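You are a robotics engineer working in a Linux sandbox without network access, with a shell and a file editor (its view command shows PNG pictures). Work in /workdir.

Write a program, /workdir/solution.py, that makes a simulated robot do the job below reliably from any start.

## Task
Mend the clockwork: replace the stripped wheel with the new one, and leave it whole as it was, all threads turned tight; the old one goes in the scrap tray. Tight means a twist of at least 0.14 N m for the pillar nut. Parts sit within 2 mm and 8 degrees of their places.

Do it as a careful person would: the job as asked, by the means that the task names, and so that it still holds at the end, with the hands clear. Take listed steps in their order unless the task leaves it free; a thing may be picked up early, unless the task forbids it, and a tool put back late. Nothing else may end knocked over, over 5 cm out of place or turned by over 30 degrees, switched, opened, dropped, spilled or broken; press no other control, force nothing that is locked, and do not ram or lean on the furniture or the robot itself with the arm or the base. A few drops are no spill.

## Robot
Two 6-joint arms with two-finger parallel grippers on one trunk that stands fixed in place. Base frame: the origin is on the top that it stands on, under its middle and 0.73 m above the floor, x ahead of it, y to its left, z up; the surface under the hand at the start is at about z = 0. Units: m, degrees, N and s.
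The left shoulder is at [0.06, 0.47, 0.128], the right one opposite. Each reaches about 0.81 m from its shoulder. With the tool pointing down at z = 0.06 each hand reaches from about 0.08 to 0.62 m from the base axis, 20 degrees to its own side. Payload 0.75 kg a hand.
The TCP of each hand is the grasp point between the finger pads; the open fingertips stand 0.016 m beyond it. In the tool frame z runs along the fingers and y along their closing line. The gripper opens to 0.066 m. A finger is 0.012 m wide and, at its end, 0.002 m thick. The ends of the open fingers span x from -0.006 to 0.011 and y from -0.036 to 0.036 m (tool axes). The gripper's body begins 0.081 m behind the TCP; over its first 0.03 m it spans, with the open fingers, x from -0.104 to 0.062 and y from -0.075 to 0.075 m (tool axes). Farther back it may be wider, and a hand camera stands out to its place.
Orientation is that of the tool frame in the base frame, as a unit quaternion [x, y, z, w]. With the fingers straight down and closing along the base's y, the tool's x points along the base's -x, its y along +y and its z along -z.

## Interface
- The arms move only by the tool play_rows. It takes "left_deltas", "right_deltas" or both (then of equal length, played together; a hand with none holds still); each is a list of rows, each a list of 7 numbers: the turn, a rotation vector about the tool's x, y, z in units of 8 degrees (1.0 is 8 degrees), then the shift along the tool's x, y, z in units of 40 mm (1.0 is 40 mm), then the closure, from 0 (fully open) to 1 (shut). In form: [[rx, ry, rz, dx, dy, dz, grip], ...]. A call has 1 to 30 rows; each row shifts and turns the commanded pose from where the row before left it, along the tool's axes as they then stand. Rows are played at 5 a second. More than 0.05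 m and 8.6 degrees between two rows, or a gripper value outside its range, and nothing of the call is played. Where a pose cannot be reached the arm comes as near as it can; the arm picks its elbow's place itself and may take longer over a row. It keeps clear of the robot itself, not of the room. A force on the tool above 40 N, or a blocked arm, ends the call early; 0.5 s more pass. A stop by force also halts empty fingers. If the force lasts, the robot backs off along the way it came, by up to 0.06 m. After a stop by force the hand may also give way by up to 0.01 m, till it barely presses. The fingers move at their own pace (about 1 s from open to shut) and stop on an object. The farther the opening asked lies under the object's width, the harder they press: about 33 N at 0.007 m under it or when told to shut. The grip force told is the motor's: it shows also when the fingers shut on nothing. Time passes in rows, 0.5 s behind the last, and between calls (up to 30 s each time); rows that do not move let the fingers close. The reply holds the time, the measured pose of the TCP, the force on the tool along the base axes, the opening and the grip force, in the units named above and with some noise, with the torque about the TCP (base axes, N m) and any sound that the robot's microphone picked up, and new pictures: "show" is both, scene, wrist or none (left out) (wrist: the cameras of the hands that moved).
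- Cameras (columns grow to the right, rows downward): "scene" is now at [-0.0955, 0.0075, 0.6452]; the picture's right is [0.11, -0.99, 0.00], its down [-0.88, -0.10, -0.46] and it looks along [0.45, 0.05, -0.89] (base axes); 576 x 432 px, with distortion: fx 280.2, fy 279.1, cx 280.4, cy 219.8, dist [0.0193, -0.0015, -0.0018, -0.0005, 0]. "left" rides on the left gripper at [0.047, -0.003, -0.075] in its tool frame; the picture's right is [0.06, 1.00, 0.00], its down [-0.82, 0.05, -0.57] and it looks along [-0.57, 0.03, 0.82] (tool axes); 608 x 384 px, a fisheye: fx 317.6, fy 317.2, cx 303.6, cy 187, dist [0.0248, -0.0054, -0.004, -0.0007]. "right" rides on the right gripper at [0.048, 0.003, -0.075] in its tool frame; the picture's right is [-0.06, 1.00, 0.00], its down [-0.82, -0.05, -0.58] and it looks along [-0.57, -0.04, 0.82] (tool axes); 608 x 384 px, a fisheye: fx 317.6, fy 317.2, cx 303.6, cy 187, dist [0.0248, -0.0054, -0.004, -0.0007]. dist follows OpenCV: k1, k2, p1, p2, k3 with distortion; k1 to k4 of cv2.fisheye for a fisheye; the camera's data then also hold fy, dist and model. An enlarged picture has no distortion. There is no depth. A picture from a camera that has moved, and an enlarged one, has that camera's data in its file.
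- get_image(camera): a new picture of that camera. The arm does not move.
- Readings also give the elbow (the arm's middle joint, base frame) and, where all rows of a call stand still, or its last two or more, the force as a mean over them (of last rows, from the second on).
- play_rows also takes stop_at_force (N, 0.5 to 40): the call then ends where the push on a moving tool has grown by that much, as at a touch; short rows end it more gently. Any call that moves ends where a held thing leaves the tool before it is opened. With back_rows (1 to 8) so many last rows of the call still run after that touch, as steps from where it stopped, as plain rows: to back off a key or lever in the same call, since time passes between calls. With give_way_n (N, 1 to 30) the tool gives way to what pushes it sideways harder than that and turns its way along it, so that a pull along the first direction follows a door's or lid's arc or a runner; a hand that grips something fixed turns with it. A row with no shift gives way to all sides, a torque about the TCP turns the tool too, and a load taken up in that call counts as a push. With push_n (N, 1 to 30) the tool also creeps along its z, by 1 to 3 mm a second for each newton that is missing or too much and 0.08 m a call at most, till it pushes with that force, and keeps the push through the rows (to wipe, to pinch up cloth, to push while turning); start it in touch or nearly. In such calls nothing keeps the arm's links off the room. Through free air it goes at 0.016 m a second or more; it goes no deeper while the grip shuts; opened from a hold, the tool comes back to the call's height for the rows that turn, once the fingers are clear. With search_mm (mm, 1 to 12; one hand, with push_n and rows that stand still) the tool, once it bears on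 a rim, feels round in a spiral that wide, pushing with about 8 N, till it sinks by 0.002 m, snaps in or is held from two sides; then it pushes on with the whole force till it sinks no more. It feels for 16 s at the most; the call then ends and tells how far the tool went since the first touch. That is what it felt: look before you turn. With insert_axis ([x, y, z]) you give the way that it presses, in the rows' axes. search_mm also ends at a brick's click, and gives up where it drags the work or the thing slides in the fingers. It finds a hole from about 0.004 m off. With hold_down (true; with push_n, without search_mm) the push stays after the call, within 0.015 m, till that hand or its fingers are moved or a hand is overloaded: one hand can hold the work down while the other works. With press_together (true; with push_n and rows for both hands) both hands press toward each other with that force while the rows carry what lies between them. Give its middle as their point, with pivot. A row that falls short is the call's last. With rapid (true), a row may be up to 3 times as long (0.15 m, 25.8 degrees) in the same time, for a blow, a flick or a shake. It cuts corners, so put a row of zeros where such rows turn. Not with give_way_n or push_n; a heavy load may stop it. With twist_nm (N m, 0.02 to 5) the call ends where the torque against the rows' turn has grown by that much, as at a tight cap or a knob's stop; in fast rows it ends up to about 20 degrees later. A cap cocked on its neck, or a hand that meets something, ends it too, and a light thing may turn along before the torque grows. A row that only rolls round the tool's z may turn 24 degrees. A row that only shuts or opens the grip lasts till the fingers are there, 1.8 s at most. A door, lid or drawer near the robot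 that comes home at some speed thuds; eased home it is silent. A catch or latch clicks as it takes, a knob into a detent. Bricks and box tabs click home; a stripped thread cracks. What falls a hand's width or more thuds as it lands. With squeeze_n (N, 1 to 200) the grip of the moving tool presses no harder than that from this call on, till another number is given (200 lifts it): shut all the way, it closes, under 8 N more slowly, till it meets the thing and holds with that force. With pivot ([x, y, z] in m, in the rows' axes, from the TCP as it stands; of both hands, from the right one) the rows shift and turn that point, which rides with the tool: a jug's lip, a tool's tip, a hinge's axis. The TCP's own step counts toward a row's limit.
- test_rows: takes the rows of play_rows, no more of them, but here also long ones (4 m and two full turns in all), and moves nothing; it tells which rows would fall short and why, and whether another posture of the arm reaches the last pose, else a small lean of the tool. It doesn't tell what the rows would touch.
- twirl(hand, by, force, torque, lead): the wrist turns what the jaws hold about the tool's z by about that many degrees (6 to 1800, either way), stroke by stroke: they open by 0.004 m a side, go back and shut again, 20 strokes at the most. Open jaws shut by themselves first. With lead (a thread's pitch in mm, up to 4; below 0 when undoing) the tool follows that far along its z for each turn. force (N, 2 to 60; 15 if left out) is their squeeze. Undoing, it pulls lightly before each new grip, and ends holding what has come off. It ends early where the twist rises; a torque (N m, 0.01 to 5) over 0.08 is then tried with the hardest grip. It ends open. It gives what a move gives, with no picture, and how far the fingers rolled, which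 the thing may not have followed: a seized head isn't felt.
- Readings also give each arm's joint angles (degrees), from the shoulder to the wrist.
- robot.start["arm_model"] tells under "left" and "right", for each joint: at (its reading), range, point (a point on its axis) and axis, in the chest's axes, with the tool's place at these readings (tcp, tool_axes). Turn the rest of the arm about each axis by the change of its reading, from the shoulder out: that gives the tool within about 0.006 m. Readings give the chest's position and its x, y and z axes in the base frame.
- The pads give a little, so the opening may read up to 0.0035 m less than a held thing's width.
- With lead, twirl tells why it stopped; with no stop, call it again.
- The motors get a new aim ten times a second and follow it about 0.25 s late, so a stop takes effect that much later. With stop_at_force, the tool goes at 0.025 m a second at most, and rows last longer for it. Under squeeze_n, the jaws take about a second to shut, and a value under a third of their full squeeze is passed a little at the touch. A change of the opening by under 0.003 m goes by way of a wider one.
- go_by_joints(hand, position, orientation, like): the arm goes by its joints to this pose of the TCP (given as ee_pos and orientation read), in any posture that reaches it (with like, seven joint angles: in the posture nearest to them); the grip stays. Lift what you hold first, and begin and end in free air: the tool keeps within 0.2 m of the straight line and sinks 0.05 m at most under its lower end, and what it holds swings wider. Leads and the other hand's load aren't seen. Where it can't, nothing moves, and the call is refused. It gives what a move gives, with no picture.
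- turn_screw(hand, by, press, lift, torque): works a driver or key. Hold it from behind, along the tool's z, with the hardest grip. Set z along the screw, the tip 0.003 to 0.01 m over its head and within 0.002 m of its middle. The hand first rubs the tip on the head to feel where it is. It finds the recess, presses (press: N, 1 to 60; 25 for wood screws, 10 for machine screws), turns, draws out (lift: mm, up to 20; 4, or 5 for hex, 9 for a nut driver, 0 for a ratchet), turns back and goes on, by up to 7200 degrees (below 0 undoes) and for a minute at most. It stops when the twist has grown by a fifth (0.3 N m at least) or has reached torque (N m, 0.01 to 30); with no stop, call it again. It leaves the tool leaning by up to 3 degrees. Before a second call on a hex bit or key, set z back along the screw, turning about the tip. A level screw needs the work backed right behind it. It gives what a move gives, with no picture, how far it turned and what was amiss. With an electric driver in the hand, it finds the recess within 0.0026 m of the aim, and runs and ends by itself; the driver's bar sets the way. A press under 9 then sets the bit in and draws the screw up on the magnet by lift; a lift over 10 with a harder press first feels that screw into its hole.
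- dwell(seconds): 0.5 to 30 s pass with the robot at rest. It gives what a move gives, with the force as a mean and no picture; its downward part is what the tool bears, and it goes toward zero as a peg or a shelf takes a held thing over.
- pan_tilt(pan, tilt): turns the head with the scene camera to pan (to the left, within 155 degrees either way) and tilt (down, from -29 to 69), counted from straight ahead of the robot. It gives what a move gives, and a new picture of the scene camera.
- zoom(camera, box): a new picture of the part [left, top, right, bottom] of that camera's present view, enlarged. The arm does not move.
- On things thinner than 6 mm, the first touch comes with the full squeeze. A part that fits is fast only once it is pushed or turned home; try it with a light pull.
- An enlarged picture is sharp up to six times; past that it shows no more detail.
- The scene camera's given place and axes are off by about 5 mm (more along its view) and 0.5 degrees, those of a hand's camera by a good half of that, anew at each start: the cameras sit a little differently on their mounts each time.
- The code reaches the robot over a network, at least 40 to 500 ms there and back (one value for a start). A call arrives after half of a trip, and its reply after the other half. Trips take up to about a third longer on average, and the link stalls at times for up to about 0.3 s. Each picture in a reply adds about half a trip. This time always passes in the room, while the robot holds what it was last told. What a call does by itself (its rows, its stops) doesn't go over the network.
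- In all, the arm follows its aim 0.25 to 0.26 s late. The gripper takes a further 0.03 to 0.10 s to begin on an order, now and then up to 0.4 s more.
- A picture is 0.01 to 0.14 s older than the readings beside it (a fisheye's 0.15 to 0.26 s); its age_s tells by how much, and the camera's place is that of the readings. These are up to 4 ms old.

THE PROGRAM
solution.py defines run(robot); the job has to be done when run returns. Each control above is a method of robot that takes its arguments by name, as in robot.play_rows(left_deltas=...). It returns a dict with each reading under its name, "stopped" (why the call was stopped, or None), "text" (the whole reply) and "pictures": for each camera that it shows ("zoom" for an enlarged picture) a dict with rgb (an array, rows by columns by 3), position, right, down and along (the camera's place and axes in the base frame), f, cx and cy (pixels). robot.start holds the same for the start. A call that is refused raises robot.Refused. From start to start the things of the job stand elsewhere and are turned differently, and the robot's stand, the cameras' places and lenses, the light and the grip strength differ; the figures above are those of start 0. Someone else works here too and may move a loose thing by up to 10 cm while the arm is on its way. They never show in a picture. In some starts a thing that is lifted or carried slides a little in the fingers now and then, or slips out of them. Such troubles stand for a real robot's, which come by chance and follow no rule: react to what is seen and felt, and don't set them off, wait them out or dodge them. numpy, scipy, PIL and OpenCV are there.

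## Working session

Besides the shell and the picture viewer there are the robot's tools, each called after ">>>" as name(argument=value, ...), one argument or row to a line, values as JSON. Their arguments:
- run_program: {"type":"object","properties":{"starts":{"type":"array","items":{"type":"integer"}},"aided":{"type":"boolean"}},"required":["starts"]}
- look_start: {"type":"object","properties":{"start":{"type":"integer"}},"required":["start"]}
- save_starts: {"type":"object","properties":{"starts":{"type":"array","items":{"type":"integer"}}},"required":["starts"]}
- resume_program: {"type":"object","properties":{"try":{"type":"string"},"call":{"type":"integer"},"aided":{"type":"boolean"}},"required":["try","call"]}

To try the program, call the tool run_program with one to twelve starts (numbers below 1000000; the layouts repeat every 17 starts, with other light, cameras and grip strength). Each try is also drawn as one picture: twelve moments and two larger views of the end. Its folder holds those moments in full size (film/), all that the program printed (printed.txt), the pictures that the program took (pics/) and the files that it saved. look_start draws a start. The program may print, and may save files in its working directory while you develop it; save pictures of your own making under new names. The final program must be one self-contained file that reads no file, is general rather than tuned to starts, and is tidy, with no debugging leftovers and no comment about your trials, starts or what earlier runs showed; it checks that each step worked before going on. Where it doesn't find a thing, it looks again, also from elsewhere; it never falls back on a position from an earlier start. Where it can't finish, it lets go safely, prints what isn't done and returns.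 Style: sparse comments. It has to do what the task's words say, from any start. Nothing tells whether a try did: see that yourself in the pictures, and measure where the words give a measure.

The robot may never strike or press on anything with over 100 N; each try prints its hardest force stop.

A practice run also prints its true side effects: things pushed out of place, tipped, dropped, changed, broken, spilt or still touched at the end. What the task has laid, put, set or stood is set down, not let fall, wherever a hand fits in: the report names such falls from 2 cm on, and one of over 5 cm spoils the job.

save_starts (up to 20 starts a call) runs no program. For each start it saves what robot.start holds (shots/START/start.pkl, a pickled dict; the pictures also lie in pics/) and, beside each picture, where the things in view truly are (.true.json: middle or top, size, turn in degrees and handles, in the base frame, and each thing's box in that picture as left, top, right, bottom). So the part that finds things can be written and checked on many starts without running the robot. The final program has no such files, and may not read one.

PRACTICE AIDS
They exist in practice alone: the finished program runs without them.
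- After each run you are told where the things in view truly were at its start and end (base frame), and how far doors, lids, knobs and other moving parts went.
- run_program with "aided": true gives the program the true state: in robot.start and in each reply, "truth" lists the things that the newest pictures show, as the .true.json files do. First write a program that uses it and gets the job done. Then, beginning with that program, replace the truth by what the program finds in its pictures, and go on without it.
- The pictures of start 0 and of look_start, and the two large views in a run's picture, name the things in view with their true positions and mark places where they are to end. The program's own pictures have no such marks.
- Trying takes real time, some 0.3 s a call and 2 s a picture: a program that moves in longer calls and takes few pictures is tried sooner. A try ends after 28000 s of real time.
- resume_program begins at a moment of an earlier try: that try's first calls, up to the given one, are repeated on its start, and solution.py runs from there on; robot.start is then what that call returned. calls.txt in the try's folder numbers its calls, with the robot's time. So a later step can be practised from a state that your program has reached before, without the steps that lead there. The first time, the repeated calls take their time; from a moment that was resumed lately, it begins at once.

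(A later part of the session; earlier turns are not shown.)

```bash
cd /workdir && cat src/d_bench.py src/e_parts.py src/z_run.py
```

```text
# ---------------------------------------------------------------- the bench

CELL = 2.0
GRID = np.dstack(np.meshgrid(np.arange(-130, 500, CELL), np.arange(-480, 480, CELL), indexing="ij"))
POLE, POLE_RADIUS = np.array([-22.0, 0.0]), 20.0  # carries the robot's head
POLE_FOOT = np.hypot(np.maximum(GRID[..., 0], 0), GRID[..., 1]) < 54
LEAFLET_SLOPE, LEAFLET_TOP = 0.33, 265.0
HAND_OUTLINE = np.array([(x, y * side, z) for side in (1, -1) for z in (-81, -130) for x, y in
                         [(-104, 0), (-104, 22), (-80, 22), (-55, 22), (-20, 50), (-20, 75), (0, 75),
                          (20, 75), (20, 50), (62, 14)]] + [(62, 0, -66), (0, 36, 16), (0, -36, 16)])


def disc(radius):
    return cv2.getStructuringElement(cv2.MORPH_ELLIPSE, (2 * round(radius / CELL) + 1,) * 2)


def opened(mask, radius):
    return cv2.morphologyEx(mask.astype(np.uint8), cv2.MORPH_OPEN, disc(radius)) > 0


def patches(mask):
    count, labels = cv2.connectedComponents(mask.astype(np.uint8))
    return [labels == k for k in range(1, count)]


def distance_from(mask):
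    return cv2.distanceTransform((~mask).astype(np.uint8), cv2.DIST_L2, 5) * CELL


def cell_of(points):
    index = np.round((np.asarray(points)[..., :2] - GRID[0, 0]) / CELL).astype(int)
    return tuple(np.clip(index, 0, np.array(GRID.shape[:2]) - 1).T)


class Bench:
    """The table as the head camera sees it, charted on a grid."""

    pose = np.eye(4)

    def __init__(self, robot):
        self.robot = robot
        self.trim = np.eye(4)
        self.whole = self.bare = self.warm = self.red = self.top = self.wall = None
        self.room = self.to_leaflet = self.at_first = self.changed = None

    def turn_head(self, pan, tilt):
        self.whole = Picture(self.robot.pan_tilt(pan=pan, tilt=tilt)["pictures"]["scene"])

    def view(self, at, half_x, half_y):
        corners = carry(inv(self.whole.read), lifted(box(half_x, half_y, at), 20))
        pixels = np.clip(self.whole.project(corners), 0, self.whole.size).round().astype(int)
        reply = self.robot.zoom(camera="scene", box=[*pixels.min(0).tolist(), *pixels.max(0).tolist()])
        picture = Picture(reply["pictures"]["zoom"])
        picture.camera = picture.read @ self.trim
        return picture

    def chart(self):
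        picture = self.view((160, -20), 290, 470)
        rgb = picture.colours(picture.project(carry(inv(picture.camera), np.dstack([GRID, 0 * GRID[..., 0]]))))
        self.at_first = rgb if self.at_first is None else self.at_first
        self.changed = opened(np.linalg.norm(np.log((rgb + 14) / (self.at_first + 14)), axis=2) > 0.15, 4)
        warm = tones(rgb)[1]
        self.warm = warm - np.percentile(warm[50:-70, 90:-90], 20)
        self.red = np.log((rgb[..., 0] + 14) * (rgb[..., 2] + 14) / (rgb[..., 1] + 14) ** 2) > 0.2
        self.bare = (self.warm < 0.11) & ~POLE_FOOT
        table = max(patches(opened(self.bare, 4)), key=np.sum)
        near, self.wall = np.percentile(GRID[table][:, 0], (0.3, 99.7))
        self.top = (GRID[..., 0] > near + 2) & (GRID[..., 0] < self.wall - 6)
        self.room = distance_from(~(self.bare & self.top))
        behind = GRID[..., 0] > self.wall - 12
        large = cv2.morphologyEx((~self.bare & self.top).astype(np.uint8), cv2.MORPH_OPEN, np.ones((61, 61)))
        tall = [patch for patch in patches(large) if (patch & behind).any()]
        self.to_leaflet = distance_from(np.any(tall + [np.zeros_like(behind)], 0))

    def oblongs(self, size, red=False):
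        """Poses of the warm or red patches, those nearest to this size first."""
        found = []
        for patch in patches(opened((self.warm > 0.33) & (self.red == red) & self.top & (self.to_leaflet > 0), 3)):
            middle, sides, angle = cv2.minAreaRect(GRID[patch].astype(np.float32))
            pose = shift(*middle) @ turn(Z, wrap(angle + 90 * (sides[0] > sides[1]), 180))
            found.append((norm(np.sort(sides) - size), pose))
        return [pose for misfit, pose in sorted(found, key=lambda f: f[0]) if misfit < 70]

    def small_things(self):
        """Where something smaller than a hand lies."""
        covered = cv2.morphologyEx((~self.bare).astype(np.uint8), cv2.MORPH_CLOSE, disc(4)) > 0
        return opened(covered & ~opened(covered, 26) & self.top & (self.to_leaflet > 10), 4)

    def seen_at(self, point, z):
        """The point at this height on the head camera's line of sight through another."""
        ray = point - self.whole.read[:3, 3]
        return point + ray * (z - point[2]) / ray[2]

    def view_of(self, patch):
        """A picture of a patch of the chart, with all else blanked out."""
        low, high = GRID[patch].min(0), GRID[patch].max(0)
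        picture = self.view(self.seen_at(np.r_[(low + high) / 2, 0], 20)[:2], *np.maximum((high - low) / 2, (50, 70)))
        rays = picture.rays(np.dstack(np.indices(picture.covered.shape)[::-1])) @ picture.camera[:3, :3].T
        on_table = picture.camera[:3, 3] - rays * picture.camera[2, 3] / rays[:, 2:]
        picture.covered[:] = ~patch[cell_of(on_table)].reshape(picture.covered.shape)
        return picture

    def free_spots(self, radius, taken):
        room = self.room
        for at, size in taken:
            room = np.minimum(room, np.linalg.norm(GRID - at[:2], axis=2) - size)
        return GRID[::5, ::5][room[::5, ::5] > radius]

    def is_bare(self, picture, at, radius):
        """Whether a hand camera shows nothing but table round this spot."""
        points = carry(inv(picture.camera), lifted(GRID[np.linalg.norm(GRID - at, axis=2) < radius], 0))
        if not picture.shows(points).any():
            return False
        warm = tones(picture.colours(picture.project(points[picture.shows(points)])[None]))[1]
        trace("bare", np.percentile(warm, (5, 30, 50, 80, 90, 95, 99)), warm.size)
        return np.mean(warm > np.percentile(warm, 30) + 0.5) < 0.05

    def is_filled(self, tray):
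        """Whether something lies on the red floor of the tray."""
        floor = inside(carry(tray, lifted(box(26, 36), 0))[:, :2], GRID.reshape(-1, 2))
        trace("filled", np.mean(~self.red.ravel()[floor]))
        return np.mean(~self.red.ravel()[floor]) > 0.012

    def relief(self, things, part):
        """How high the things stand over each cell. Unknown things away from the part count as low."""
        unknown = ~self.bare & (np.linalg.norm(GRID - part.at[:2], axis=2) > part.radius + 6)
        relief = unknown * np.float32(8)
        tops = [carry(thing.pose, shape.corners()[1]) for thing in things for shape in thing.shapes if shape.solid]
        for top in sorted(tops, key=lambda top: top[:, 2].max()):
            cv2.fillPoly(relief, [np.int32(cell_of(top)[::-1]).T.copy()], top[:, 2].max())
        return relief

    def clearance(self, hand):
        """How far a hand in this pose stays from the wall, the leaflet, the pole and what lies low."""
        points = carry(hand, HAND_OUTLINE)
        leaflet = self.to_leaflet[cell_of(points - np.outer(points[:, 2], X * LEAFLET_SLOPE))]
        leaflet = np.maximum(leaflet, points[:, 2] - LEAFLET_TOP)
        pole = np.linalg.norm(points[:, :2] - POLE, axis=1) - POLE_RADIUS
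        low = np.clip(self.room[cell_of(points)], points[:, 2] - STUD_TOP, points[:, 2] - 10)[:-2]
        return float(min(self.wall - points[:, 0].max(), leaflet.min(), pole.min(), low.min()))


# ---------------------------------------------------------------- things and parts

class Thing:
    """Something that lies on the bench, on another thing, or in a hand. Its place may be unknown."""

    astray = seated = False

    def __init__(self, name, shapes, on, local=None):
        self.name, self.shapes, self.on, self.local = name, shapes, on, local
        self.lost = local is None
        self.corners = np.concatenate([points for shape in shapes for points in shape.corners()])

    @property
    def pose(self):
        return self.on.pose @ self.local

    def put(self, on, pose):
        self.on, self.local, self.lost = on, inv(on.pose) @ pose, False

    def is_under(self, point):
        return not self.lost and (np.abs(carry(inv(self.pose), point)) < self.corners.max(0))[:2].all()


class Part(Thing):
    """A part of the clockwork. It is pinched at hold, and its guides enter its seat from entry above."""

    facing, grip_yaws, leans, twists, guides, steepest = 90, [0], [0], [0], [(0, 0, 0)], 20

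    def __init__(self, name, shapes, frame, home):
        super().__init__(name, shapes, frame, home)
        self.home, self.seated, self.failed_grips = home, True, []
        self.middle = (self.corners.min(0) + self.corners.max(0)) / 2
        self.radius = np.linalg.norm(self.corners - self.middle, axis=1).max()

    @property
    def at(self):
        return carry(self.pose, self.middle)

    @property
    def lean(self):
        """The lean of the hand that holds the part upright."""
        return float(np.degrees(np.arctan2(-self.local[0, 2], -self.local[2, 2])))

    def grounded(self, T, along=Z):
        return shift(*-along / along[2] * carry(T, self.corners)[:, 2].min()) @ T

    def grips(self):
        """Hand poses for taking the part, each with a measure of how awkward the hold is."""
        pose, tilt = self.pose, tilt_of(self.pose)
        if tilt < self.steepest:
            return [(abs(lean - 1) / 6 + min(abs(wrap(yaw, self.period)), self.period / 8) / 6,
                     pose @ pinch_at(self.hold, self.facing + yaw, lean))
                    for yaw in self.grip_yaws for lean in self.leans]
        options = []
        for side in (1, -1):
            for lean in range(-30, 43, 6):
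                slant, hand = abs(tilt + side * lean), hand_down(0, 0, 0, heading(side * pose[:3, 2]), lean)
                options.append((slant / 6, shift(*self.slanted_hold(slant, hand[:3, 2])) @ hand @ shift(*-PINCH)))
        return options

    def slanted_hold(self, slant, along):
        """Where fingers end that point along this way, at this slant to the part's axis."""
        return self.at + 4 * along


class Nut(Part):
    hold, width, opening = 3.0 * Z, 18.5, 32.0
    period, entry, grip_yaws = 12, STUD_TOP - THREAD_TOP, range(0, 360, 12)

    def __init__(self, name, frame, at):
        super().__init__(name, NUT, frame, shift(*at, BRIDGE_TOP))

    def put(self, on, pose):
        super().put(on, pose if tilt_of(pose) < 100 else pose @ shift(z=NUT_HEIGHT) @ turn(X, 180))


class Bridge(Part):
    hold, width, opening = np.array([4.5, -21, -1.0]), 24.0, 40.0
    period, entry, guides = 360, STUD_TOP - BRIDGE_LOW, lifted(PILLARS, 0)
    grip_yaws, leans, steepest = [0, 180], [0, 15, -15, 30, -30], 181

    def __init__(self, frame):
        super().__init__("bridge", BRIDGE, frame, shift(z=BRIDGE_LOW))


class Arbor(Part):
    width, opening, entry = 3.4, 20.0, BUSH_TOP - PLATE_TOP
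    grip_yaws, leans, twists = range(0, 360, 6), [0, 12, -12, 25, -25], [0, -8, 8, -16, 16]

    def __init__(self, name, shapes, frame, bush, hold, period):
        super().__init__(name, shapes, frame, shift(*BUSHES[bush], PLATE_TOP))
        self.hold, self.period = hold * Z, period
        self.facing = 132 if period == 360 else 90

    def slanted_hold(self, slant, along):
        if slant < 44:
            return carry(self.pose, self.hold + (1 + slant / 12) * Z)
        return carry(self.pose, self.hold + 6 * Z if slant < 94 else 4 * Z) + 3 * along


def run(robot):
    job = Job(robot)
    try:
        job.unfold()
        job.work()
    except (Trouble, robot.Refused) as trouble:
        print(f"Giving up: {trouble}")
    job.finish()
```

```bash
cd /workdir && sed -n 1,380p src/f_job.py
```

```text
# ---------------------------------------------------------------- the job

TRAVEL_HEIGHT = 88.0
PARKED = {"left": hand_down(130, 290, 320, -70), "right": hand_down(130, -290, 320, 70)}
LIKELY, SURE = 0.45, 0.62  # how well a part's edges must match
SNUG, TIGHT_ENOUGH, TIGHT = 0.15, 0.22, 0.3  # N m


class Job:
    def __init__(self, robot):
        self.robot = robot
        self.bench = Bench(robot)
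        self.arms = self.right, self.left = Arm(robot, "right"), Arm(robot, "left")
        self.frame = frame = Thing("frame", FRAME, self.bench)
        self.block, self.tray = Thing("block", BLOCK, self.bench), Thing("scrap tray", TRAY, self.bench)
        self.fixtures = [self.frame, self.block, self.tray]
        self.nuts = [Nut("near nut", frame, PILLARS[0]), Nut("far nut", frame, PILLARS[1])]
        self.bridge = Bridge(frame)
        self.old = Arbor("stripped wheel", THIRD_WHEEL, frame, 0, 24, 90)
        self.new = Arbor("new wheel", THIRD_WHEEL, frame, 0, 24, 90)
        self.fourth = Arbor("fourth wheel", FOURTH_WHEEL, frame, 1, 24, 120)
        self.escape = Arbor("escape wheel", ESCAPE_WHEEL, frame, 2, 26, 72)
        self.anchor = Arbor("anchor", ANCHOR, frame, 3, 27, 360)
        self.new.on, self.new.lost, self.new.seated = self.bench, True, False
        self.stack = [self.new, self.fourth, self.escape, self.anchor, self.bridge, *self.nuts]
        self.parts = [self.old, *self.stack]
        self.anchor_set = False

    def shapes_of(self, thing):
        return thing.shapes + [shape for part in self.parts if part.on is thing
                               for shape in placed(part.shapes, part.local)]

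    def others(self, part):
        return [thing for thing in self.fixtures + self.parts if thing is not part and not thing.lost]

    def fixture_under(self, part):
        return next((thing for thing in self.fixtures if thing.is_under(part.at)), None)

    def hunt(self, part, picture, near, reach):
        known = [shape for thing in self.others(part) for shape in placed(thing.shapes, thing.pose)]
        for other in self.parts:
            if other is not part and other.on is self.bench and not other.lost and not other.astray:
                picture.cover_shapes(other.shapes, inv(picture.camera) @ other.pose)
        fit = self.pick(part, picture, near, reach, known)
        trace("hunt", part.name, np.array(near), fit.score, carry(fit.pose, part.middle), tilt_of(fit.pose), heading(fit.pose[:3, 2]))
        return fit

    def pick(self, part, picture, near, reach, known):
        return max(picture.hunt(part, near, reach, known), key=lambda f: f.score)

    # Finding things with the head camera

    def find_oblong(self, thing):
        size = 2 * thing.shapes[0].outline[2] + 4
        for rough in self.bench.oblongs(size, red=thing is self.tray)[:3]:
            picture = self.bench.view(rough[:2, 3], 100, 135)
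            poses = spun(rough, [half + a for half in (0, 180) for a in range(-9, 10, 3)])
            poses = [pose for pose in poses if thing.lost or pose[:3, 0] @ thing.pose[:3, 0] > 0]
            fit = picture.locate(self.shapes_of(thing), poses, (8, 8, 8, 0.5, 0.5, 3), 24, 5)
            trace("oblong", thing.name, fit.score, fit.pose[:3, 3], heading(fit.pose[:3, 0]), tilt_of(fit.pose))
            if fit.score > 0.36:
                if thing is self.frame and thing.lost:
                    self.bench.trim = inv(picture.read) @ upright(fit.pose) @ inv(fit.pose) @ picture.camera
                    self.bench.at_first = None
                    self.bench.chart()
                thing.put(self.bench, upright(fit.pose))
                return True
        return False

    def find_part(self, part):
        bench = self.bench
        last = bench.seen_at(self.frame.pose[:3, 3] if part.local is None else part.at, 0)[:2]
        likely = bench.changed & bench.top | bench.small_things() & (part is self.new)
        if part.local is not None:
            likely |= np.linalg.norm(GRID - last, axis=2) < part.radius
        best = Fit(np.eye(4))
        for patch in sorted(patches(distance_from(likely) < 7), key=lambda p: norm(GRID[p].mean(0) - last))[:12]:
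            middle = np.r_[GRID[patch].mean(0), 0]
            height = 40 if self.frame.is_under(bench.seen_at(middle, 40)) else 12
            reach = np.linalg.norm(GRID[patch] - middle[:2], axis=1).max()
            fit = self.hunt(part, bench.view_of(patch), bench.seen_at(middle, height), reach)
            best = max(best, fit, key=lambda f: f.score)
            if best.score > SURE:
                break
        if best.score < LIKELY:
            return False
        part.put(bench, best.pose)
        part.astray = tilt_of(part.pose) > 20 or self.fixture_under(part) is not None
        if not self.fixture_under(part):
            pose = part.pose if part.astray else upright(part.pose @ shift(*part.middle), part.at[2]) @ shift(*-part.middle)
            part.put(bench, part.grounded(pose, bench.seen_at(part.at, 100) - part.at))
        return True

    def survey(self, things):
        """With the arms out of the way, chart the table and look for these things."""
        for arm in self.arms:
            self.park(arm)
        for pan, tilt in ((0, 66), (-30, 62), (30, 62), (0, 69)):
            self.bench.turn_head(pan, tilt)
            self.bench.chart()
            things = [thing for thing in things
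                      if not (self.find_oblong(thing) if thing in self.fixtures
                              else not self.frame.lost and self.find_part(thing))]
            if not things:
                return

    # Moving about

    def unfold(self):
        for arm in self.arms:
            x, y, z = arm.read[:3, 3]
            up = max(0, 330 - z) if arm.stretch(arm.read) < 420 else 0
            arm.glide(shift(-5, 0, up) @ arm.read, shift(min(-30, 235 - x), 0, up) @ arm.read)
        for arm in 2 * sorted(self.arms, key=lambda arm: -arm.stretch(arm.read)):
            if not self.is_parked(arm):
                arm.go_by_joints(PARKED[arm.side])
        for arm in self.arms:
            self.park(arm)
            for beside in (50, -50, 0):
                if arm.find_mount():
                    break
                arm.glide(PARKED[arm.side] @ shift(beside))
            else:
                raise Trouble(f"the {arm.side} camera does not show its fingers")

    def raised(self, arm, hand):
        lowest = carry(hand, PINCH)[2]
        if arm.part:
            lowest = min(lowest, carry(hand @ arm.part.local, arm.part.corners)[:, 2].min())
        return shift(z=max(0, TRAVEL_HEIGHT - lowest)) @ hand

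    def route(self, arm, goal):
        """Up, across by the way that leaves enough room, and down."""
        start, end = self.raised(arm, arm.pose), self.raised(arm, goal)
        enough = min(self.bench.clearance(start), self.bench.clearance(end), 20) - 3
        side = np.sign(arm.shoulder[1])
        vias = [shift(x - T[0, 3], y * side - T[1, 3]) @ T
                for x in (140, 190, 240) for y in (0, 100, 170, 240) for T in (start, end)]
        vias.sort(key=lambda T: norm((T - start)[:3, 3]) + norm((T - end)[:3, 3]))
        ways = [[end]] + [[via, end] for via in vias]
        way = max(ways, key=lambda way: min(enough, *map(self.bench.clearance, arm.path(start, way))))
        return [*map(arm.drawn_in, [start, *way]), goal]

    def travel(self, arm, goal):
        arm.glide(*self.route(arm, arm.drawn_in(goal)))

    def is_parked(self, arm):
        return norm((arm.pose - PARKED[arm.side])[:3, 3]) < 60

    def park(self, arm):
        if not self.is_parked(arm):
            self.travel(arm, PARKED[arm.side])

    def easiest(self, arm, hands):
        """The number of the first hand pose that has room and is in reach."""
        room = [min(self.bench.clearance(hand), 22) for hand in hands]
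        for k in sorted(range(len(hands)), key=lambda k: -room[k])[:40]:
            if room[k] > 0 and arm.can_reach(*self.route(arm, hands[k])):
                trace("easiest", k, hands[k][:3, 3], arm.yaw_of(hands[k]), 180 - tilt_of(hands[k]), self.bench.clearance(hands[k]))
                return k
        raise OutOfReach(f"the {arm.side} hand cannot get there")

    # Looking with a hand camera

    def look(self, arm, view=HAND_VIEW):
        """A picture with the held part measured and then blanked out."""
        picture = arm.look(view)
        if arm.part:
            self.see_held(arm, picture)
            picture.cover_shapes(arm.part.shapes, inv(arm.mount) @ arm.part.local)
        return picture

    def see_held(self, arm, picture):
        part = arm.part
        if arm.is_empty:
            raise Trouble(f"the {part.name} has left the fingers")
        back = inv(arm.mount)
        fit = picture.fit(part.shapes, back @ part.local, (0.8, 0.3, 0.4, 0.3, 0.7, 3), 8, axes=back[:3, :3])
        fit.pose = arm.mount @ fit.pose
        slid = [pose for tip in range(-12, 13, 4) for down in (0, 3, 6) for pose in
                spun(shift(*PINCH + down * Z) @ turn(Y, tip) @ shift(*-PINCH) @ part.local, part.twists)]
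        other = picture.locate(part.shapes, slid, (2, 0.5, 1.5, 0.5, 2.5, 4), 4, 6, camera=arm.mount)
        trace("held", part.name, fit.score, step_between(part.local, fit.pose), other.score, step_between(part.local, other.pose), arm.gap)
        part.local = other.pose if other.score > 1.15 * fit.score + 0.02 else fit.pose
        if max(fit.score, other.score) < 0.3:
            fit = self.hunt(part, picture, part.at, part.radius)
            if fit.score > LIKELY:
                part.put(arm, fit.pose)

    def fix(self, arm):
        """Correct the hand's pose from a picture of the frame."""
        picture = self.look(arm, HAND_VIEW if arm.fixed else WIDE_VIEW)
        shapes, T = self.shapes_of(self.frame), inv(picture.camera) @ self.frame.pose
        fit = picture.find(shapes, [T], (3, 0.5), 20, 2)
        if fit.score < 0.45 or not arm.fixed:
            poses = [T @ shift(z=z) @ turn(Z, a) for z in (-8, 0, 8) for a in range(-8, 9, 2)]
            rough = picture.find(shapes, poses, (10, 4), 90, 5, 3)
            fit = max(fit, picture.fit(shapes, rough.pose, (10, 4), 6), key=lambda f: f.score)
        pose = self.frame.pose @ inv(arm.mount @ fit.pose)
        trace("fix", fit.score, step_between(arm.pose, pose))
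        if fit.score < 0.33:
            raise Missing(self.frame)
        arm.correct(pose)
        picture.camera = arm.pose @ arm.mount
        return picture

    def see(self, thing, picture, poses, spread, reach):
        fit = picture.locate(thing.shapes, poses, spread, reach, 5)
        trace("see", thing.name, fit.score, step_between(thing.pose, fit.pose), fit.pose[:3, 3], tilt_of(fit.pose), heading(fit.pose[:3, 0]))
        if fit.score < 0.33:
            raise Missing(thing)
        thing.put(thing.on, fit.pose)

    def see_standing(self, part, picture):
        """Measure how an arbor leans and is turned in its hole."""
        leans = [np.eye(4)] + [turn((x, y, 0), 7) for x, y in ring(1, 6)]
        poses = [pose for lean in leans for pose in
                 spun(upright(part.pose, part.pose[2, 3]) @ lean, np.arange(0, part.period, 8) - part.period / 2)]
        self.see(part, picture, poses, (0.6, 0.6, 0.6, 5, 5, 6), 1.5)

    def see_bridge(self, picture):
        """Measure how the bridge lies on its pillars."""
        home = self.frame.pose @ self.bridge.home
        middle = shift(*np.mean(PILLARS, 0))
        leans = [np.eye(4)] + [turn((x, y, 0), a) for x, y in ring(1, 8) for a in (4, 8)]
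        poses = [home @ shift(z=z) @ middle @ lean @ inv(middle) for z in (0, 2.5, 5) for lean in leans]
        self.see(self.bridge, picture, poses, (0.3, 0.3, 1.5, 2, 2, 0.6), 1)

    def sight(self, arm, thing, first=False):
        """Bring the hand and the thing that it works at into one picture."""
        if thing is self.frame:
            return self.fix(arm)
        picture = self.look(arm, WIDE_VIEW if first else HAND_VIEW)
        covered = picture.covered.copy()
        for part in self.parts:
            if part.on is thing:
                picture.cover_shapes(part.shapes, inv(picture.camera) @ part.pose)
        if thing.astray:
            self.see(thing, picture, spun(thing.pose, (0, -5, 5)), (3, 2), 12 if first else 3)
        elif first:
            self.see(thing, picture, spun(thing.pose, (0, -3, 3)), (4, 4, 2, 0.6, 0.6, 2), 16)
        else:
            self.see(thing, picture, [thing.pose], (1.5, 1.5, 0.8, 0.3, 0.3, 0.6), 3)
        picture.covered = covered
        return picture

    def meet_frame(self, arm):
        lean = 0 if arm is self.right else 12
        self.travel(arm, self.frame.pose @ turn(Z, arm.usual_yaw) @ hand_down(-45, 0, 135, 0, lean))
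        self.fix(arm)

    def inspect(self, arm, part):
        """Look from above at how a stray part lies."""
        hands = [pinch_at(np.r_[part.at[:2], TRAVEL_HEIGHT + 4], arm.usual_yaw + yaw)
                 for yaw in np.roll([0, 70, -70, 130, -130], -len(part.failed_grips))]
        hand = hands[self.easiest(arm, hands)]
        arm.open_to(FULL_GAP)
        self.travel(arm, hand)
        fit = self.hunt(part, self.look(arm), part.at, 25)
        if fit.score < LIKELY:
            part.failed_grips.append(hand)
            raise Missing(part)
        part.put(self.bench, fit.pose)

    # Taking and placing

    def close_on(self, arm, part, squeeze=200):
        arm.open_to(0, squeeze)
        trace("closed", part.name, arm.gap)
        if not 0.6 * part.width < arm.gap < part.width + 2.5:
            arm.open_to(max(part.opening, arm.gap + 6))
            raise Missing(part)

    def grasp(self, arm, part):
        self.close_on(arm, part)
        local = inv(arm.pose) @ part.pose
        square = swing(local[:3, 2], local[:3, 2] * (1, 0, 1)) @ local
        square[:3, 3] += carry(local, part.hold) * (1, 0, 1) - carry(square, part.hold)
        arm.part, part.on, part.local = part, arm, square
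        part.seated, part.astray, part.failed_grips = False, False, []

    def release(self, arm, on, pose):
        part = arm.part
        arm.relax()
        arm.open_to(part.opening)
        arm.part = None
        part.put(on, pose)

    def crowding(self, part, hand, relief):
        """How deep the fingers would go into what lies round a part."""
        finger = np.concatenate([FINGER[0] + share * (FINGER[1] - FINGER[0]) for share in np.linspace(0, 0.9, 14)])
        points = carry(hand, np.concatenate([(finger + Y * gap / 2) * (1, side, 1) for side in (1, -1)
                                             for gap in np.linspace(part.width, part.opening + 2, 4)]))
        return max(0, (relief[cell_of(points)] - points[:, 2]).max())

    def grip_for(self, arm, part):
        """The hand pose for taking a part: square to it and toward the arm's usual yaw, if there is room."""
        options = [[cost + (180 - tilt_of(hand)) / 10 + abs(wrap(arm.yaw_of(hand) - arm.usual_yaw)) / 60, hand]
                   for cost, hand in part.grips() if tilt_of(hand) > 130]
        if part.astray:
            relief = self.bench.relief(self.others(part), part)
            for option in options:
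                option[0] += 1.5 * self.crowding(part, option[1], relief)
                option[0] += sum(5 * (norm(step_between(option[1], hand)[3:]) < 20) for hand in part.failed_grips)
        hands = [hand for _, hand in sorted(options, key=lambda option: option[0])]
        return hands[self.easiest(arm, hands)]

    def reach_for(self, arm, part):
        """Bring the open fingers round a part."""
        if part.lost:
            raise Missing(part)
        self.park(self.left if arm is self.right else self.right)
        if not arm.fixed:
            self.meet_frame(arm)
        if part.astray:
            self.inspect(arm, part)
        landmark = part if part.on is self.bench else part.on
        back = 48 if isinstance(part, Arbor) else 36

        def followed(hand):
            return min((other for _, other in part.grips()), key=lambda other: norm(step_between(hand, other)))

        hand = self.grip_for(arm, part)
        part.failed_grips += [hand] * part.astray
        arm.open_to(max(part.opening, 34))
        self.travel(arm, hand @ shift(z=-back))
        self.sight(arm, landmark, first=True)
        arm.settle(followed(hand) @ shift(z=22 - back), side=2, height=2)
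        picture = self.sight(arm, landmark)
        hand = followed(hand)
        if isinstance(part, Arbor) and landmark is not part:
            self.see_standing(part, picture)
            hand = shift(*carry(part.pose, part.hold) - carry(hand, PINCH)) @ hand
        arm.open_to(part.opening)
        if part.astray or part is self.bridge and part.on is self.bench:
            arm.settle(shift(z=6) @ hand, side=1.0, height=1.5, tilt=0.5)
            arm.lower(hand, beyond=3 if part is self.bridge else -1)
            arm.relax()
        else:
            arm.settle(hand, side=0.9)

    def lift_out(self, arm, part):
        """Grasp a part and raise it a little, seeing to it that the thing under it stays behind."""
        under = self.fixture_under(part)
        if under not in (self.frame, self.block):
            return self.grasp(arm, part)
        in_hand, standing = inv(arm.pose) @ part.pose, isinstance(part, Arbor) and not part.astray
        self.sight(arm, under, first=part.astray)
        if part.astray:
            part.put(self.bench, arm.pose @ in_hand)
        self.grasp(arm, part)
        if standing and tilt_of(part.pose) > 3.5:
            trace("straighten", tilt_of(part.pose))
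            straight = upright(part.pose, part.pose[2, 3] + 1) @ inv(part.local)
            arm.nudge(arm.plan(straight, part.local[:3, 3], 0.5, 0.5), free=False)
        place, resting = under.local, inv(under.pose) @ arm.pose
        arm.rise(7)
        try:
            self.sight(arm, under)
            trace("free by", (inv(under.pose) @ arm.pose)[2, 3] - resting[2, 3])
            if (inv(under.pose) @ arm.pose)[2, 3] > resting[2, 3] + 2:
                return
        except Missing:
            pass
        under.local = place
        arm.lower(under.pose @ resting, beyond=6)
        self.release(arm, under, under.pose @ resting @ part.local)
        raise Trouble(f"the {part.name} does not come free")

    def take(self, part):
        """Pick a part up, with the other hand if the usual one cannot get to it."""
        arm, other = self.arms[::-1] if part is self.old else self.arms
        try:
            self.reach_for(arm, part)
        except OutOfReach:
            arm = other
            self.reach_for(arm, part)
        self.lift_out(arm, part)
```

```bash
cd /workdir && sed -n 380,712p src/f_job.py
```

```text
        self.lift_out(arm, part)
        arm.rise(14)
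        arm.rise(18)
        self.look(arm)

    def insert(self, arm, thing, seat):
        """Lower the held part into its seat on a thing, and let go of it."""
        part = arm.part

        def goal(above=0.0, beside=0.0):
            return shift(z=above) @ thing.pose @ seat @ inv(part.local) @ shift(beside)

        self.travel(arm, goal(max(35, TRAVEL_HEIGHT - 8 - seat[2, 3]) if thing is self.frame else 55))
        self.sight(arm, thing, first=True)
        arm.settle(goal(part.entry + 9), carry(part.local, part.guides), side=1.5, height=1.5)
        for beside in (0, 0, 0.8, -0.8, 0, 1.6, -1.6):
            self.sight(arm, thing)
            guides = carry(part.local, part.guides)
            arm.settle(goal(part.entry + 3, beside), guides, side=0.6, height=0.6)
            left_over = arm.lower(goal(0, beside), guides.mean(0))
            trace("inserted", part.name, left_over); tr(part.name.split()[-1])
            if -2.5 < left_over < 1.8:
                return self.release(arm, thing, thing.pose @ seat)
            arm.rise(max(0, part.entry + 4 - left_over))
        raise Trouble(f"the {part.name} does not go into its place")

    def set_down(self, arm, pose, on):
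        part = arm.part
        goal = pose @ inv(part.local)
        arm.settle(shift(z=7) @ goal, side=3, height=1.5)
        arm.lower(goal, beyond=8 if tilt_of(pose) < 15 else 1)
        trace("set down", part.name, part.pose[:3, 3])
        self.release(arm, on, part.pose)
        arm.rise(25)

    def lay_aside(self, arm):
        """Lay the held part on a bare spot of the table, as upright as the hand can turn it."""
        part = arm.part
        radius = 62 if part is self.bridge else 42
        taken = [(p.at, p.radius + 6) for p in self.parts if p.on is self.bench and not p.lost]
        spots = self.bench.free_spots(radius, taken)
        spots = spots[np.abs(np.linalg.norm(spots - arm.shoulder[:2], axis=1) - 370) < 150]
        best = carry(self.frame.pose, (40, 130 if part is self.old else -130, 0))[:2]
        spots = spots[np.argsort(np.linalg.norm(spots - best, axis=1))]
        level = hand_down(0, 0, 0, arm.usual_yaw, np.clip(part.lean, -32, 42)) @ part.local
        if part.period == 360 and tilt_of(level) < 15:
            level = turn(Z, -heading(level[:3, 0])) @ level
        ways = [part.grounded(turn(Z, a) @ level) for a in (0, -60, 60, -110, 110, 180)]
        poses = [shift(*at - carry(T, part.middle)[:2]) @ T for at in spots[:400:3] for T in ways]
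        pose = poses[self.easiest(arm, [pose @ inv(part.local) for pose in poses])]
        self.travel(arm, pose @ inv(part.local) @ shift(z=-50))
        if not self.bench.is_bare(self.look(arm, WIDE_VIEW), carry(pose, part.middle)[:2], radius - 14):
            raise Trouble("something lies on the spot")
        may_tip = abs(part.lean) > 12 or isinstance(part, Arbor)
        self.set_down(arm, pose, self.bench)
        if may_tip:
            part.lost = part.astray = True
            self.survey([part])
        else:
            self.sight(arm, part, first=True)

    def stand_in_block(self, arm):
        part = arm.part
        if self.block.lost:
            raise Missing(self.block)
        used = [p.local[:2, 3] for p in self.parts if p.on is self.block]
        holes = [carry(self.block.pose, (*at, BLOCK_TOP - HOLE_DEPTH)) for at in BLOCK_HOLES
                 if all(norm(at - other) > 10 for other in used)]
        holes.sort(key=lambda at: -at[1] + 200 * (norm((at - self.new.pose[:3, 3])[:2]) < 70))
        poses = [shift(*at) @ turn(Z, a) for a in (0, -25, 25, -50, 60, -100, 120, 180) for at in holes]
        seat = inv(self.block.pose) @ poses[self.easiest(arm, [pose @ inv(part.local) for pose in poses])]
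        self.insert(arm, self.block, upright(seat, seat[2, 3]))
        arm.rise(25)
        self.see_standing(part, self.sight(arm, self.block))

    def scrap(self, arm):
        part = arm.part
        if self.tray.lost:
            raise Missing(self.tray)
        ways = [part.grounded(hand_down(0, 0, 0, yaw, lean) @ part.local)
                for lean in (0, -12, 12) for yaw in (-90, -60, -30, 0, -130)]
        poses = [shift(*self.tray.pose[:2, 3] - carry(T, part.middle)[:2], TRAY_FLOOR) @ T for T in ways]
        place = inv(self.tray.pose) @ poses[self.easiest(arm, [pose @ inv(part.local) for pose in poses])]
        self.travel(arm, shift(z=70) @ self.tray.pose @ place @ inv(part.local))
        self.sight(arm, self.tray, first=True)
        self.set_down(arm, self.tray.pose @ place, self.tray)
        self.survey([])
        if not self.bench.is_filled(self.tray.pose):
            part.on, part.lost = self.bench, True
            raise Missing(part)

    # Nuts

    def on_nut(self, nut, yaw, up=0.0):
        return pinch_at(carry(nut.pose, nut.hold) + up * Z, yaw)

    def stroke_ends(self, arm, nut):
        """How far the hand can turn either way over a nut."""
        ends = []
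        for step in (-4, 4):
            yaw = 90
            while (abs(yaw + step - arm.bearing(nut.pose)) < 165
                   and self.bench.clearance(self.on_nut(nut, yaw + step)) > 10):
                yaw += step
            while abs(yaw - 90) > 20 and not arm.can_reach(self.on_nut(nut, yaw)):
                yaw -= 4 * step
            ends.append(yaw)
        trace("stroke ends", ends)
        return ends

    def swing_back(self, arm, nut, yaw):
        """Turn the open fingers about a nut, above the pivots that stand out of the bridge."""
        arm.open_to(nut.opening)
        if carry(arm.pose, PINCH)[2] < THREAD_TOP + 1:
            arm.rise(5)
        back = arm.yaw_of(arm.pose) - yaw
        arm.play([arm.aim @ turn(Z, back * k / 3) for k in (1, 2, 3)], rapid=True)
        arm.settle(self.on_nut(nut, yaw), side=1.3)

    def regrip(self, arm, nut, yaw, squeeze=200):
        self.swing_back(arm, nut, yaw)
        self.close_on(arm, nut, squeeze)

    def roll(self, arm, nut, start, end):
        """Turn the hand about a nut. Tells the clockwise torque that the wrist is left with."""
        yaws = np.linspace(start, end, int(np.ceil(abs(end - start) / 23)) + 1)[1:]
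        arm.play([arm.aim_for(self.on_nut(nut, yaw, 0.5 if end > start else -1)) for yaw in yaws], rapid=True)
        return arm.twist

    def wind(self, arm, nut, start, end):
        twist = self.roll(arm, nut, start, end)
        height = np.clip(nut.local[2, 3] + (end - start) / 360 * PITCH, BRIDGE_TOP, THREAD_TOP)
        nut.local = shift(*nut.home[:2, 3], height)
        trace("wound", end - start, arm.gap, twist, arm.push, carry(arm.pose, PINCH)[2], [(t["yaw"], t["foot_top_z"][0]) for t in _REC[0].truth or [] if "nut" in t["name"]])
        return twist

    def unscrew(self, nut):
        """Each new grip settles on the knurl, so the strokes are whole eighths of a turn."""
        arm = self.right
        self.reach_for(arm, nut)
        low, high = self.stroke_ends(arm, nut)
        nut.seated = False
        to_go, full = max(12, round(8 * (THREAD_TOP - nut.local[2, 3]) / PITCH) + 4), max(1, (high - low) // 45)
        while to_go:
            stroke = to_go % full or full
            self.regrip(arm, nut, low)
            height = arm.read[2, 3]
            self.wind(arm, nut, low, low + 45 * stroke)
            to_go, risen = to_go - stroke, arm.read[2, 3] - height
            if to_go < 10 and risen > 2.5:
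                nut.local = shift(z=risen) @ nut.local
                break
        self.lift_out(arm, nut)
        arm.rise(12)

    def tighten(self, arm, nut):
        """Turn the nut on in small steps with the hardest grip. Tells whether it took the twist."""
        self.swing_back(arm, nut, 132)
        friction = np.mean([self.roll(arm, nut, yaw + 1.5, yaw) for yaw in np.arange(129, 119, -1.5)])
        self.close_on(arm, nut)
        yaw, twists = 120, [0.0]
        while yaw > 55 and twists[-1] < TIGHT:
            step = 0.8 if twists[-1] > 0.08 else 1.6
            twists.append(self.roll(arm, nut, yaw, yaw - step) - friction)
            yaw -= step
        trace("tightened", friction, np.array(twists[-12:]), len(twists), max(twists)); tr("nut")
        arm.open_to(nut.opening)
        return max(twists) > TIGHT_ENOUGH

    def screw_on(self, nut):
        """Run a nut down with a light grip till the fingers slip on it, then tighten it."""
        arm = self.right
        low, high = self.stroke_ends(arm, nut)
        yaw, twists = low, []
        slack = 360 * (nut.local[2, 3] - BRIDGE_TOP) / PITCH - 110
        while slack > -1200:
            if yaw < low + 18:
                yaw = high
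                self.regrip(arm, nut, yaw, squeeze=20)
            step, gap = min(max(slack, 18), yaw - low), arm.gap
            twists.append(self.wind(arm, nut, yaw, yaw - step))
            yaw, slack = yaw - step, slack - step
            if arm.gap > gap + 0.3 or twists[-1] > np.median(twists) + SNUG:
                if self.tighten(arm, nut):
                    return True
                yaw, slack = low, slack - 65
        return False

    # The steps

    def take_off(self, part):
        if isinstance(part, Nut):
            self.unscrew(part)
        else:
            self.take(part)

    def put_away(self, part):
        arm = part.on
        try:
            if part is self.old:
                return self.scrap(arm)
            if isinstance(part, Arbor) and abs(part.lean) < 50:
                return self.stand_in_block(arm)
        except OutOfReach:
            pass
        self.lay_aside(arm)

    def put_back(self, part):
        arm, is_nut = self.right, isinstance(part, Nut)
        if is_nut and part.on is self.frame:
            self.reach_for(arm, part)
        else:
            self.take(part)
            if part.on is not arm or abs(part.lean) > 19:
                return  # it has to be put down and taken anew
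            seat = shift(z=(THREAD_TOP - BRIDGE_TOP) * is_nut) @ part.home
            if part.period < 360:
                seat = seat @ turn(Z, 180 - heading(inv(part.local)[:3, 1]))
            self.easiest(arm, [self.frame.pose @ seat @ inv(part.local)])
            self.insert(arm, self.frame, seat)
        part.seated = (not is_nut or self.screw_on(part)) and self.sits_home(arm, part)
        if not part.seated:
            if is_nut:
                part.local = part.home
                self.unscrew(part)
            raise Trouble(f"the {part.name} does not sit in its place")

    def sits_home(self, arm, part):
        arm.rise(22)
        arm.open_to(44)
        picture = self.fix(arm)
        if part is self.bridge:
            self.see_bridge(picture)
            trace("heights", carry(part.local, lifted(BUSHES + PILLARS, 0))[:, 2] - BRIDGE_LOW)
            return carry(part.local, lifted(BUSHES + PILLARS, 0))[:, 2].max() < BRIDGE_LOW + 1.6
        if isinstance(part, Nut):
            poses = [self.frame.pose @ shift(z=z) @ part.home for z in (0, 2, 4)]
            self.see(part, picture, poses, (0.2, 0.2, 2, 0.5, 0.5, 1), 1)
        else:
            self.see_standing(part, picture)
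        off = inv(part.home) @ part.local
        trace("off", off[:3, 3], tilt_of(off), heading(off[:3, 0]))
        return norm(off[:3, 3]) < 2.6 and tilt_of(off) < 4 and (part.period < 360 or abs(heading(off[:3, 0])) < 7)

    def set_anchor(self, anchor):
        """The anchor may rock while the nuts are turned. A light pinch on its free arm brings it back."""
        arm, home = self.right, self.frame.pose @ anchor.home
        pinch = home @ pinch_at((-15.3, 6.2, 21.6), 0, 20)
        beside = home @ shift(-7) @ inv(home) @ pinch
        self.travel(arm, shift(z=30) @ beside)
        for _ in range(4):
            arm.open_to(40)
            picture = self.fix(arm)
            picture.cover_shapes(BRIDGE, inv(picture.camera) @ self.bridge.pose)
            self.see(anchor, picture, spun(home, range(-15, 16, 3)), (0.2, 0.2, 0.2, 0.4, 0.4, 6), 0.5); tr("anchor")
            self.anchor_set = abs(heading(anchor.local[:3, 0])) < 4.5
            if self.anchor_set:
                return
            arm.open_to(18)
            arm.settle(beside)
            self.fix(arm)
            arm.settle(pinch, side=0.5, height=0.6)
            arm.open_to(6, squeeze=4); tr("anchor")
            arm.open_to(18)
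            arm.settle(beside, side=2, height=2)
            arm.rise(30)
        raise Trouble("the anchor stands askew")

    def next_step(self):
        """What is to be done next, as things now stand."""
        for arm in self.arms:
            if arm.part:
                return self.put_away, arm.part
        covers = [part for part in (self.bridge, *self.nuts) if part.on is self.frame]
        for part in reversed(self.parts):
            if part.lost or part.astray:
                buried = part.lost or len(part.failed_grips) > 1 and self.fixture_under(part) is self.frame
                return (self.take_off, covers[-1]) if buried and covers else (self.take, part)
        to_fit = [part for part in self.stack if not part.seated]
        if not to_fit:
            return None if self.anchor_set else (self.set_anchor, self.anchor)
        for part in reversed(self.stack[self.stack.index(to_fit[0]) + 1:]):
            if part.on is self.frame:
                return self.take_off, part
        return (self.put_back, to_fit[0]) if self.old.on is self.tray else (self.take_off, self.old)

    def recover(self, trouble):
        """Get the hands clear and look for whatever has gone astray."""
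        for arm in self.arms:
            if not self.is_parked(arm):
                arm.relax()
            if arm.part and arm.is_empty:
                arm.part.put(self.bench, arm.part.pose)
                arm.part.lost, arm.part.astray, arm.part = True, True, None
            if not arm.part and arm.grip == 1 and arm.gap > 1:
                arm.open_to(arm.gap + 14)
        missed = trouble.thing if isinstance(trouble, Missing) and not trouble.thing.seated else None
        self.survey(self.fixtures + [part for part in self.parts if part.lost or part is missed])

    def work(self):
        trouble, patience = Missing(self.frame), 16
        for _ in range(90):
            try:
                if trouble:
                    self.recover(trouble)
                if self.frame.lost or self.new.lost and self.bridge.seated:
                    raise Missing(self.frame if self.frame.lost else self.new)
                trouble, step = None, self.next_step()
                if step is None:
                    return
                action, part = step
                trace_step(self, action, part)
                action(part)
            except Trouble as new_trouble:
                trouble, patience = new_trouble, patience - 1
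                trace("TROUBLE", trouble); tr("wheel", "anchor", "train", "nut", "block", "tray")
                if not patience:
                    raise

    def finish(self):
        """Let go safely, get the hands clear and tell what is left undone."""
        for arm in self.arms:
            for action in (lambda: arm.part and self.lay_aside(arm), lambda: self.park(arm)):
                try:
                    action()
                except (Trouble, self.robot.Refused) as trouble:
                    print(f"While clearing away: {trouble}")
        undone = [f"the {part.name} is not fitted" for part in self.stack if not part.seated]
        if self.old.on is not self.tray:
            undone.append("the stripped wheel is not in the scrap tray")
        if not undone and not self.anchor_set:
            undone.append("the anchor may stand askew")
        print("Not done: " + "; ".join(undone) if undone else "The clockwork is mended.")
```

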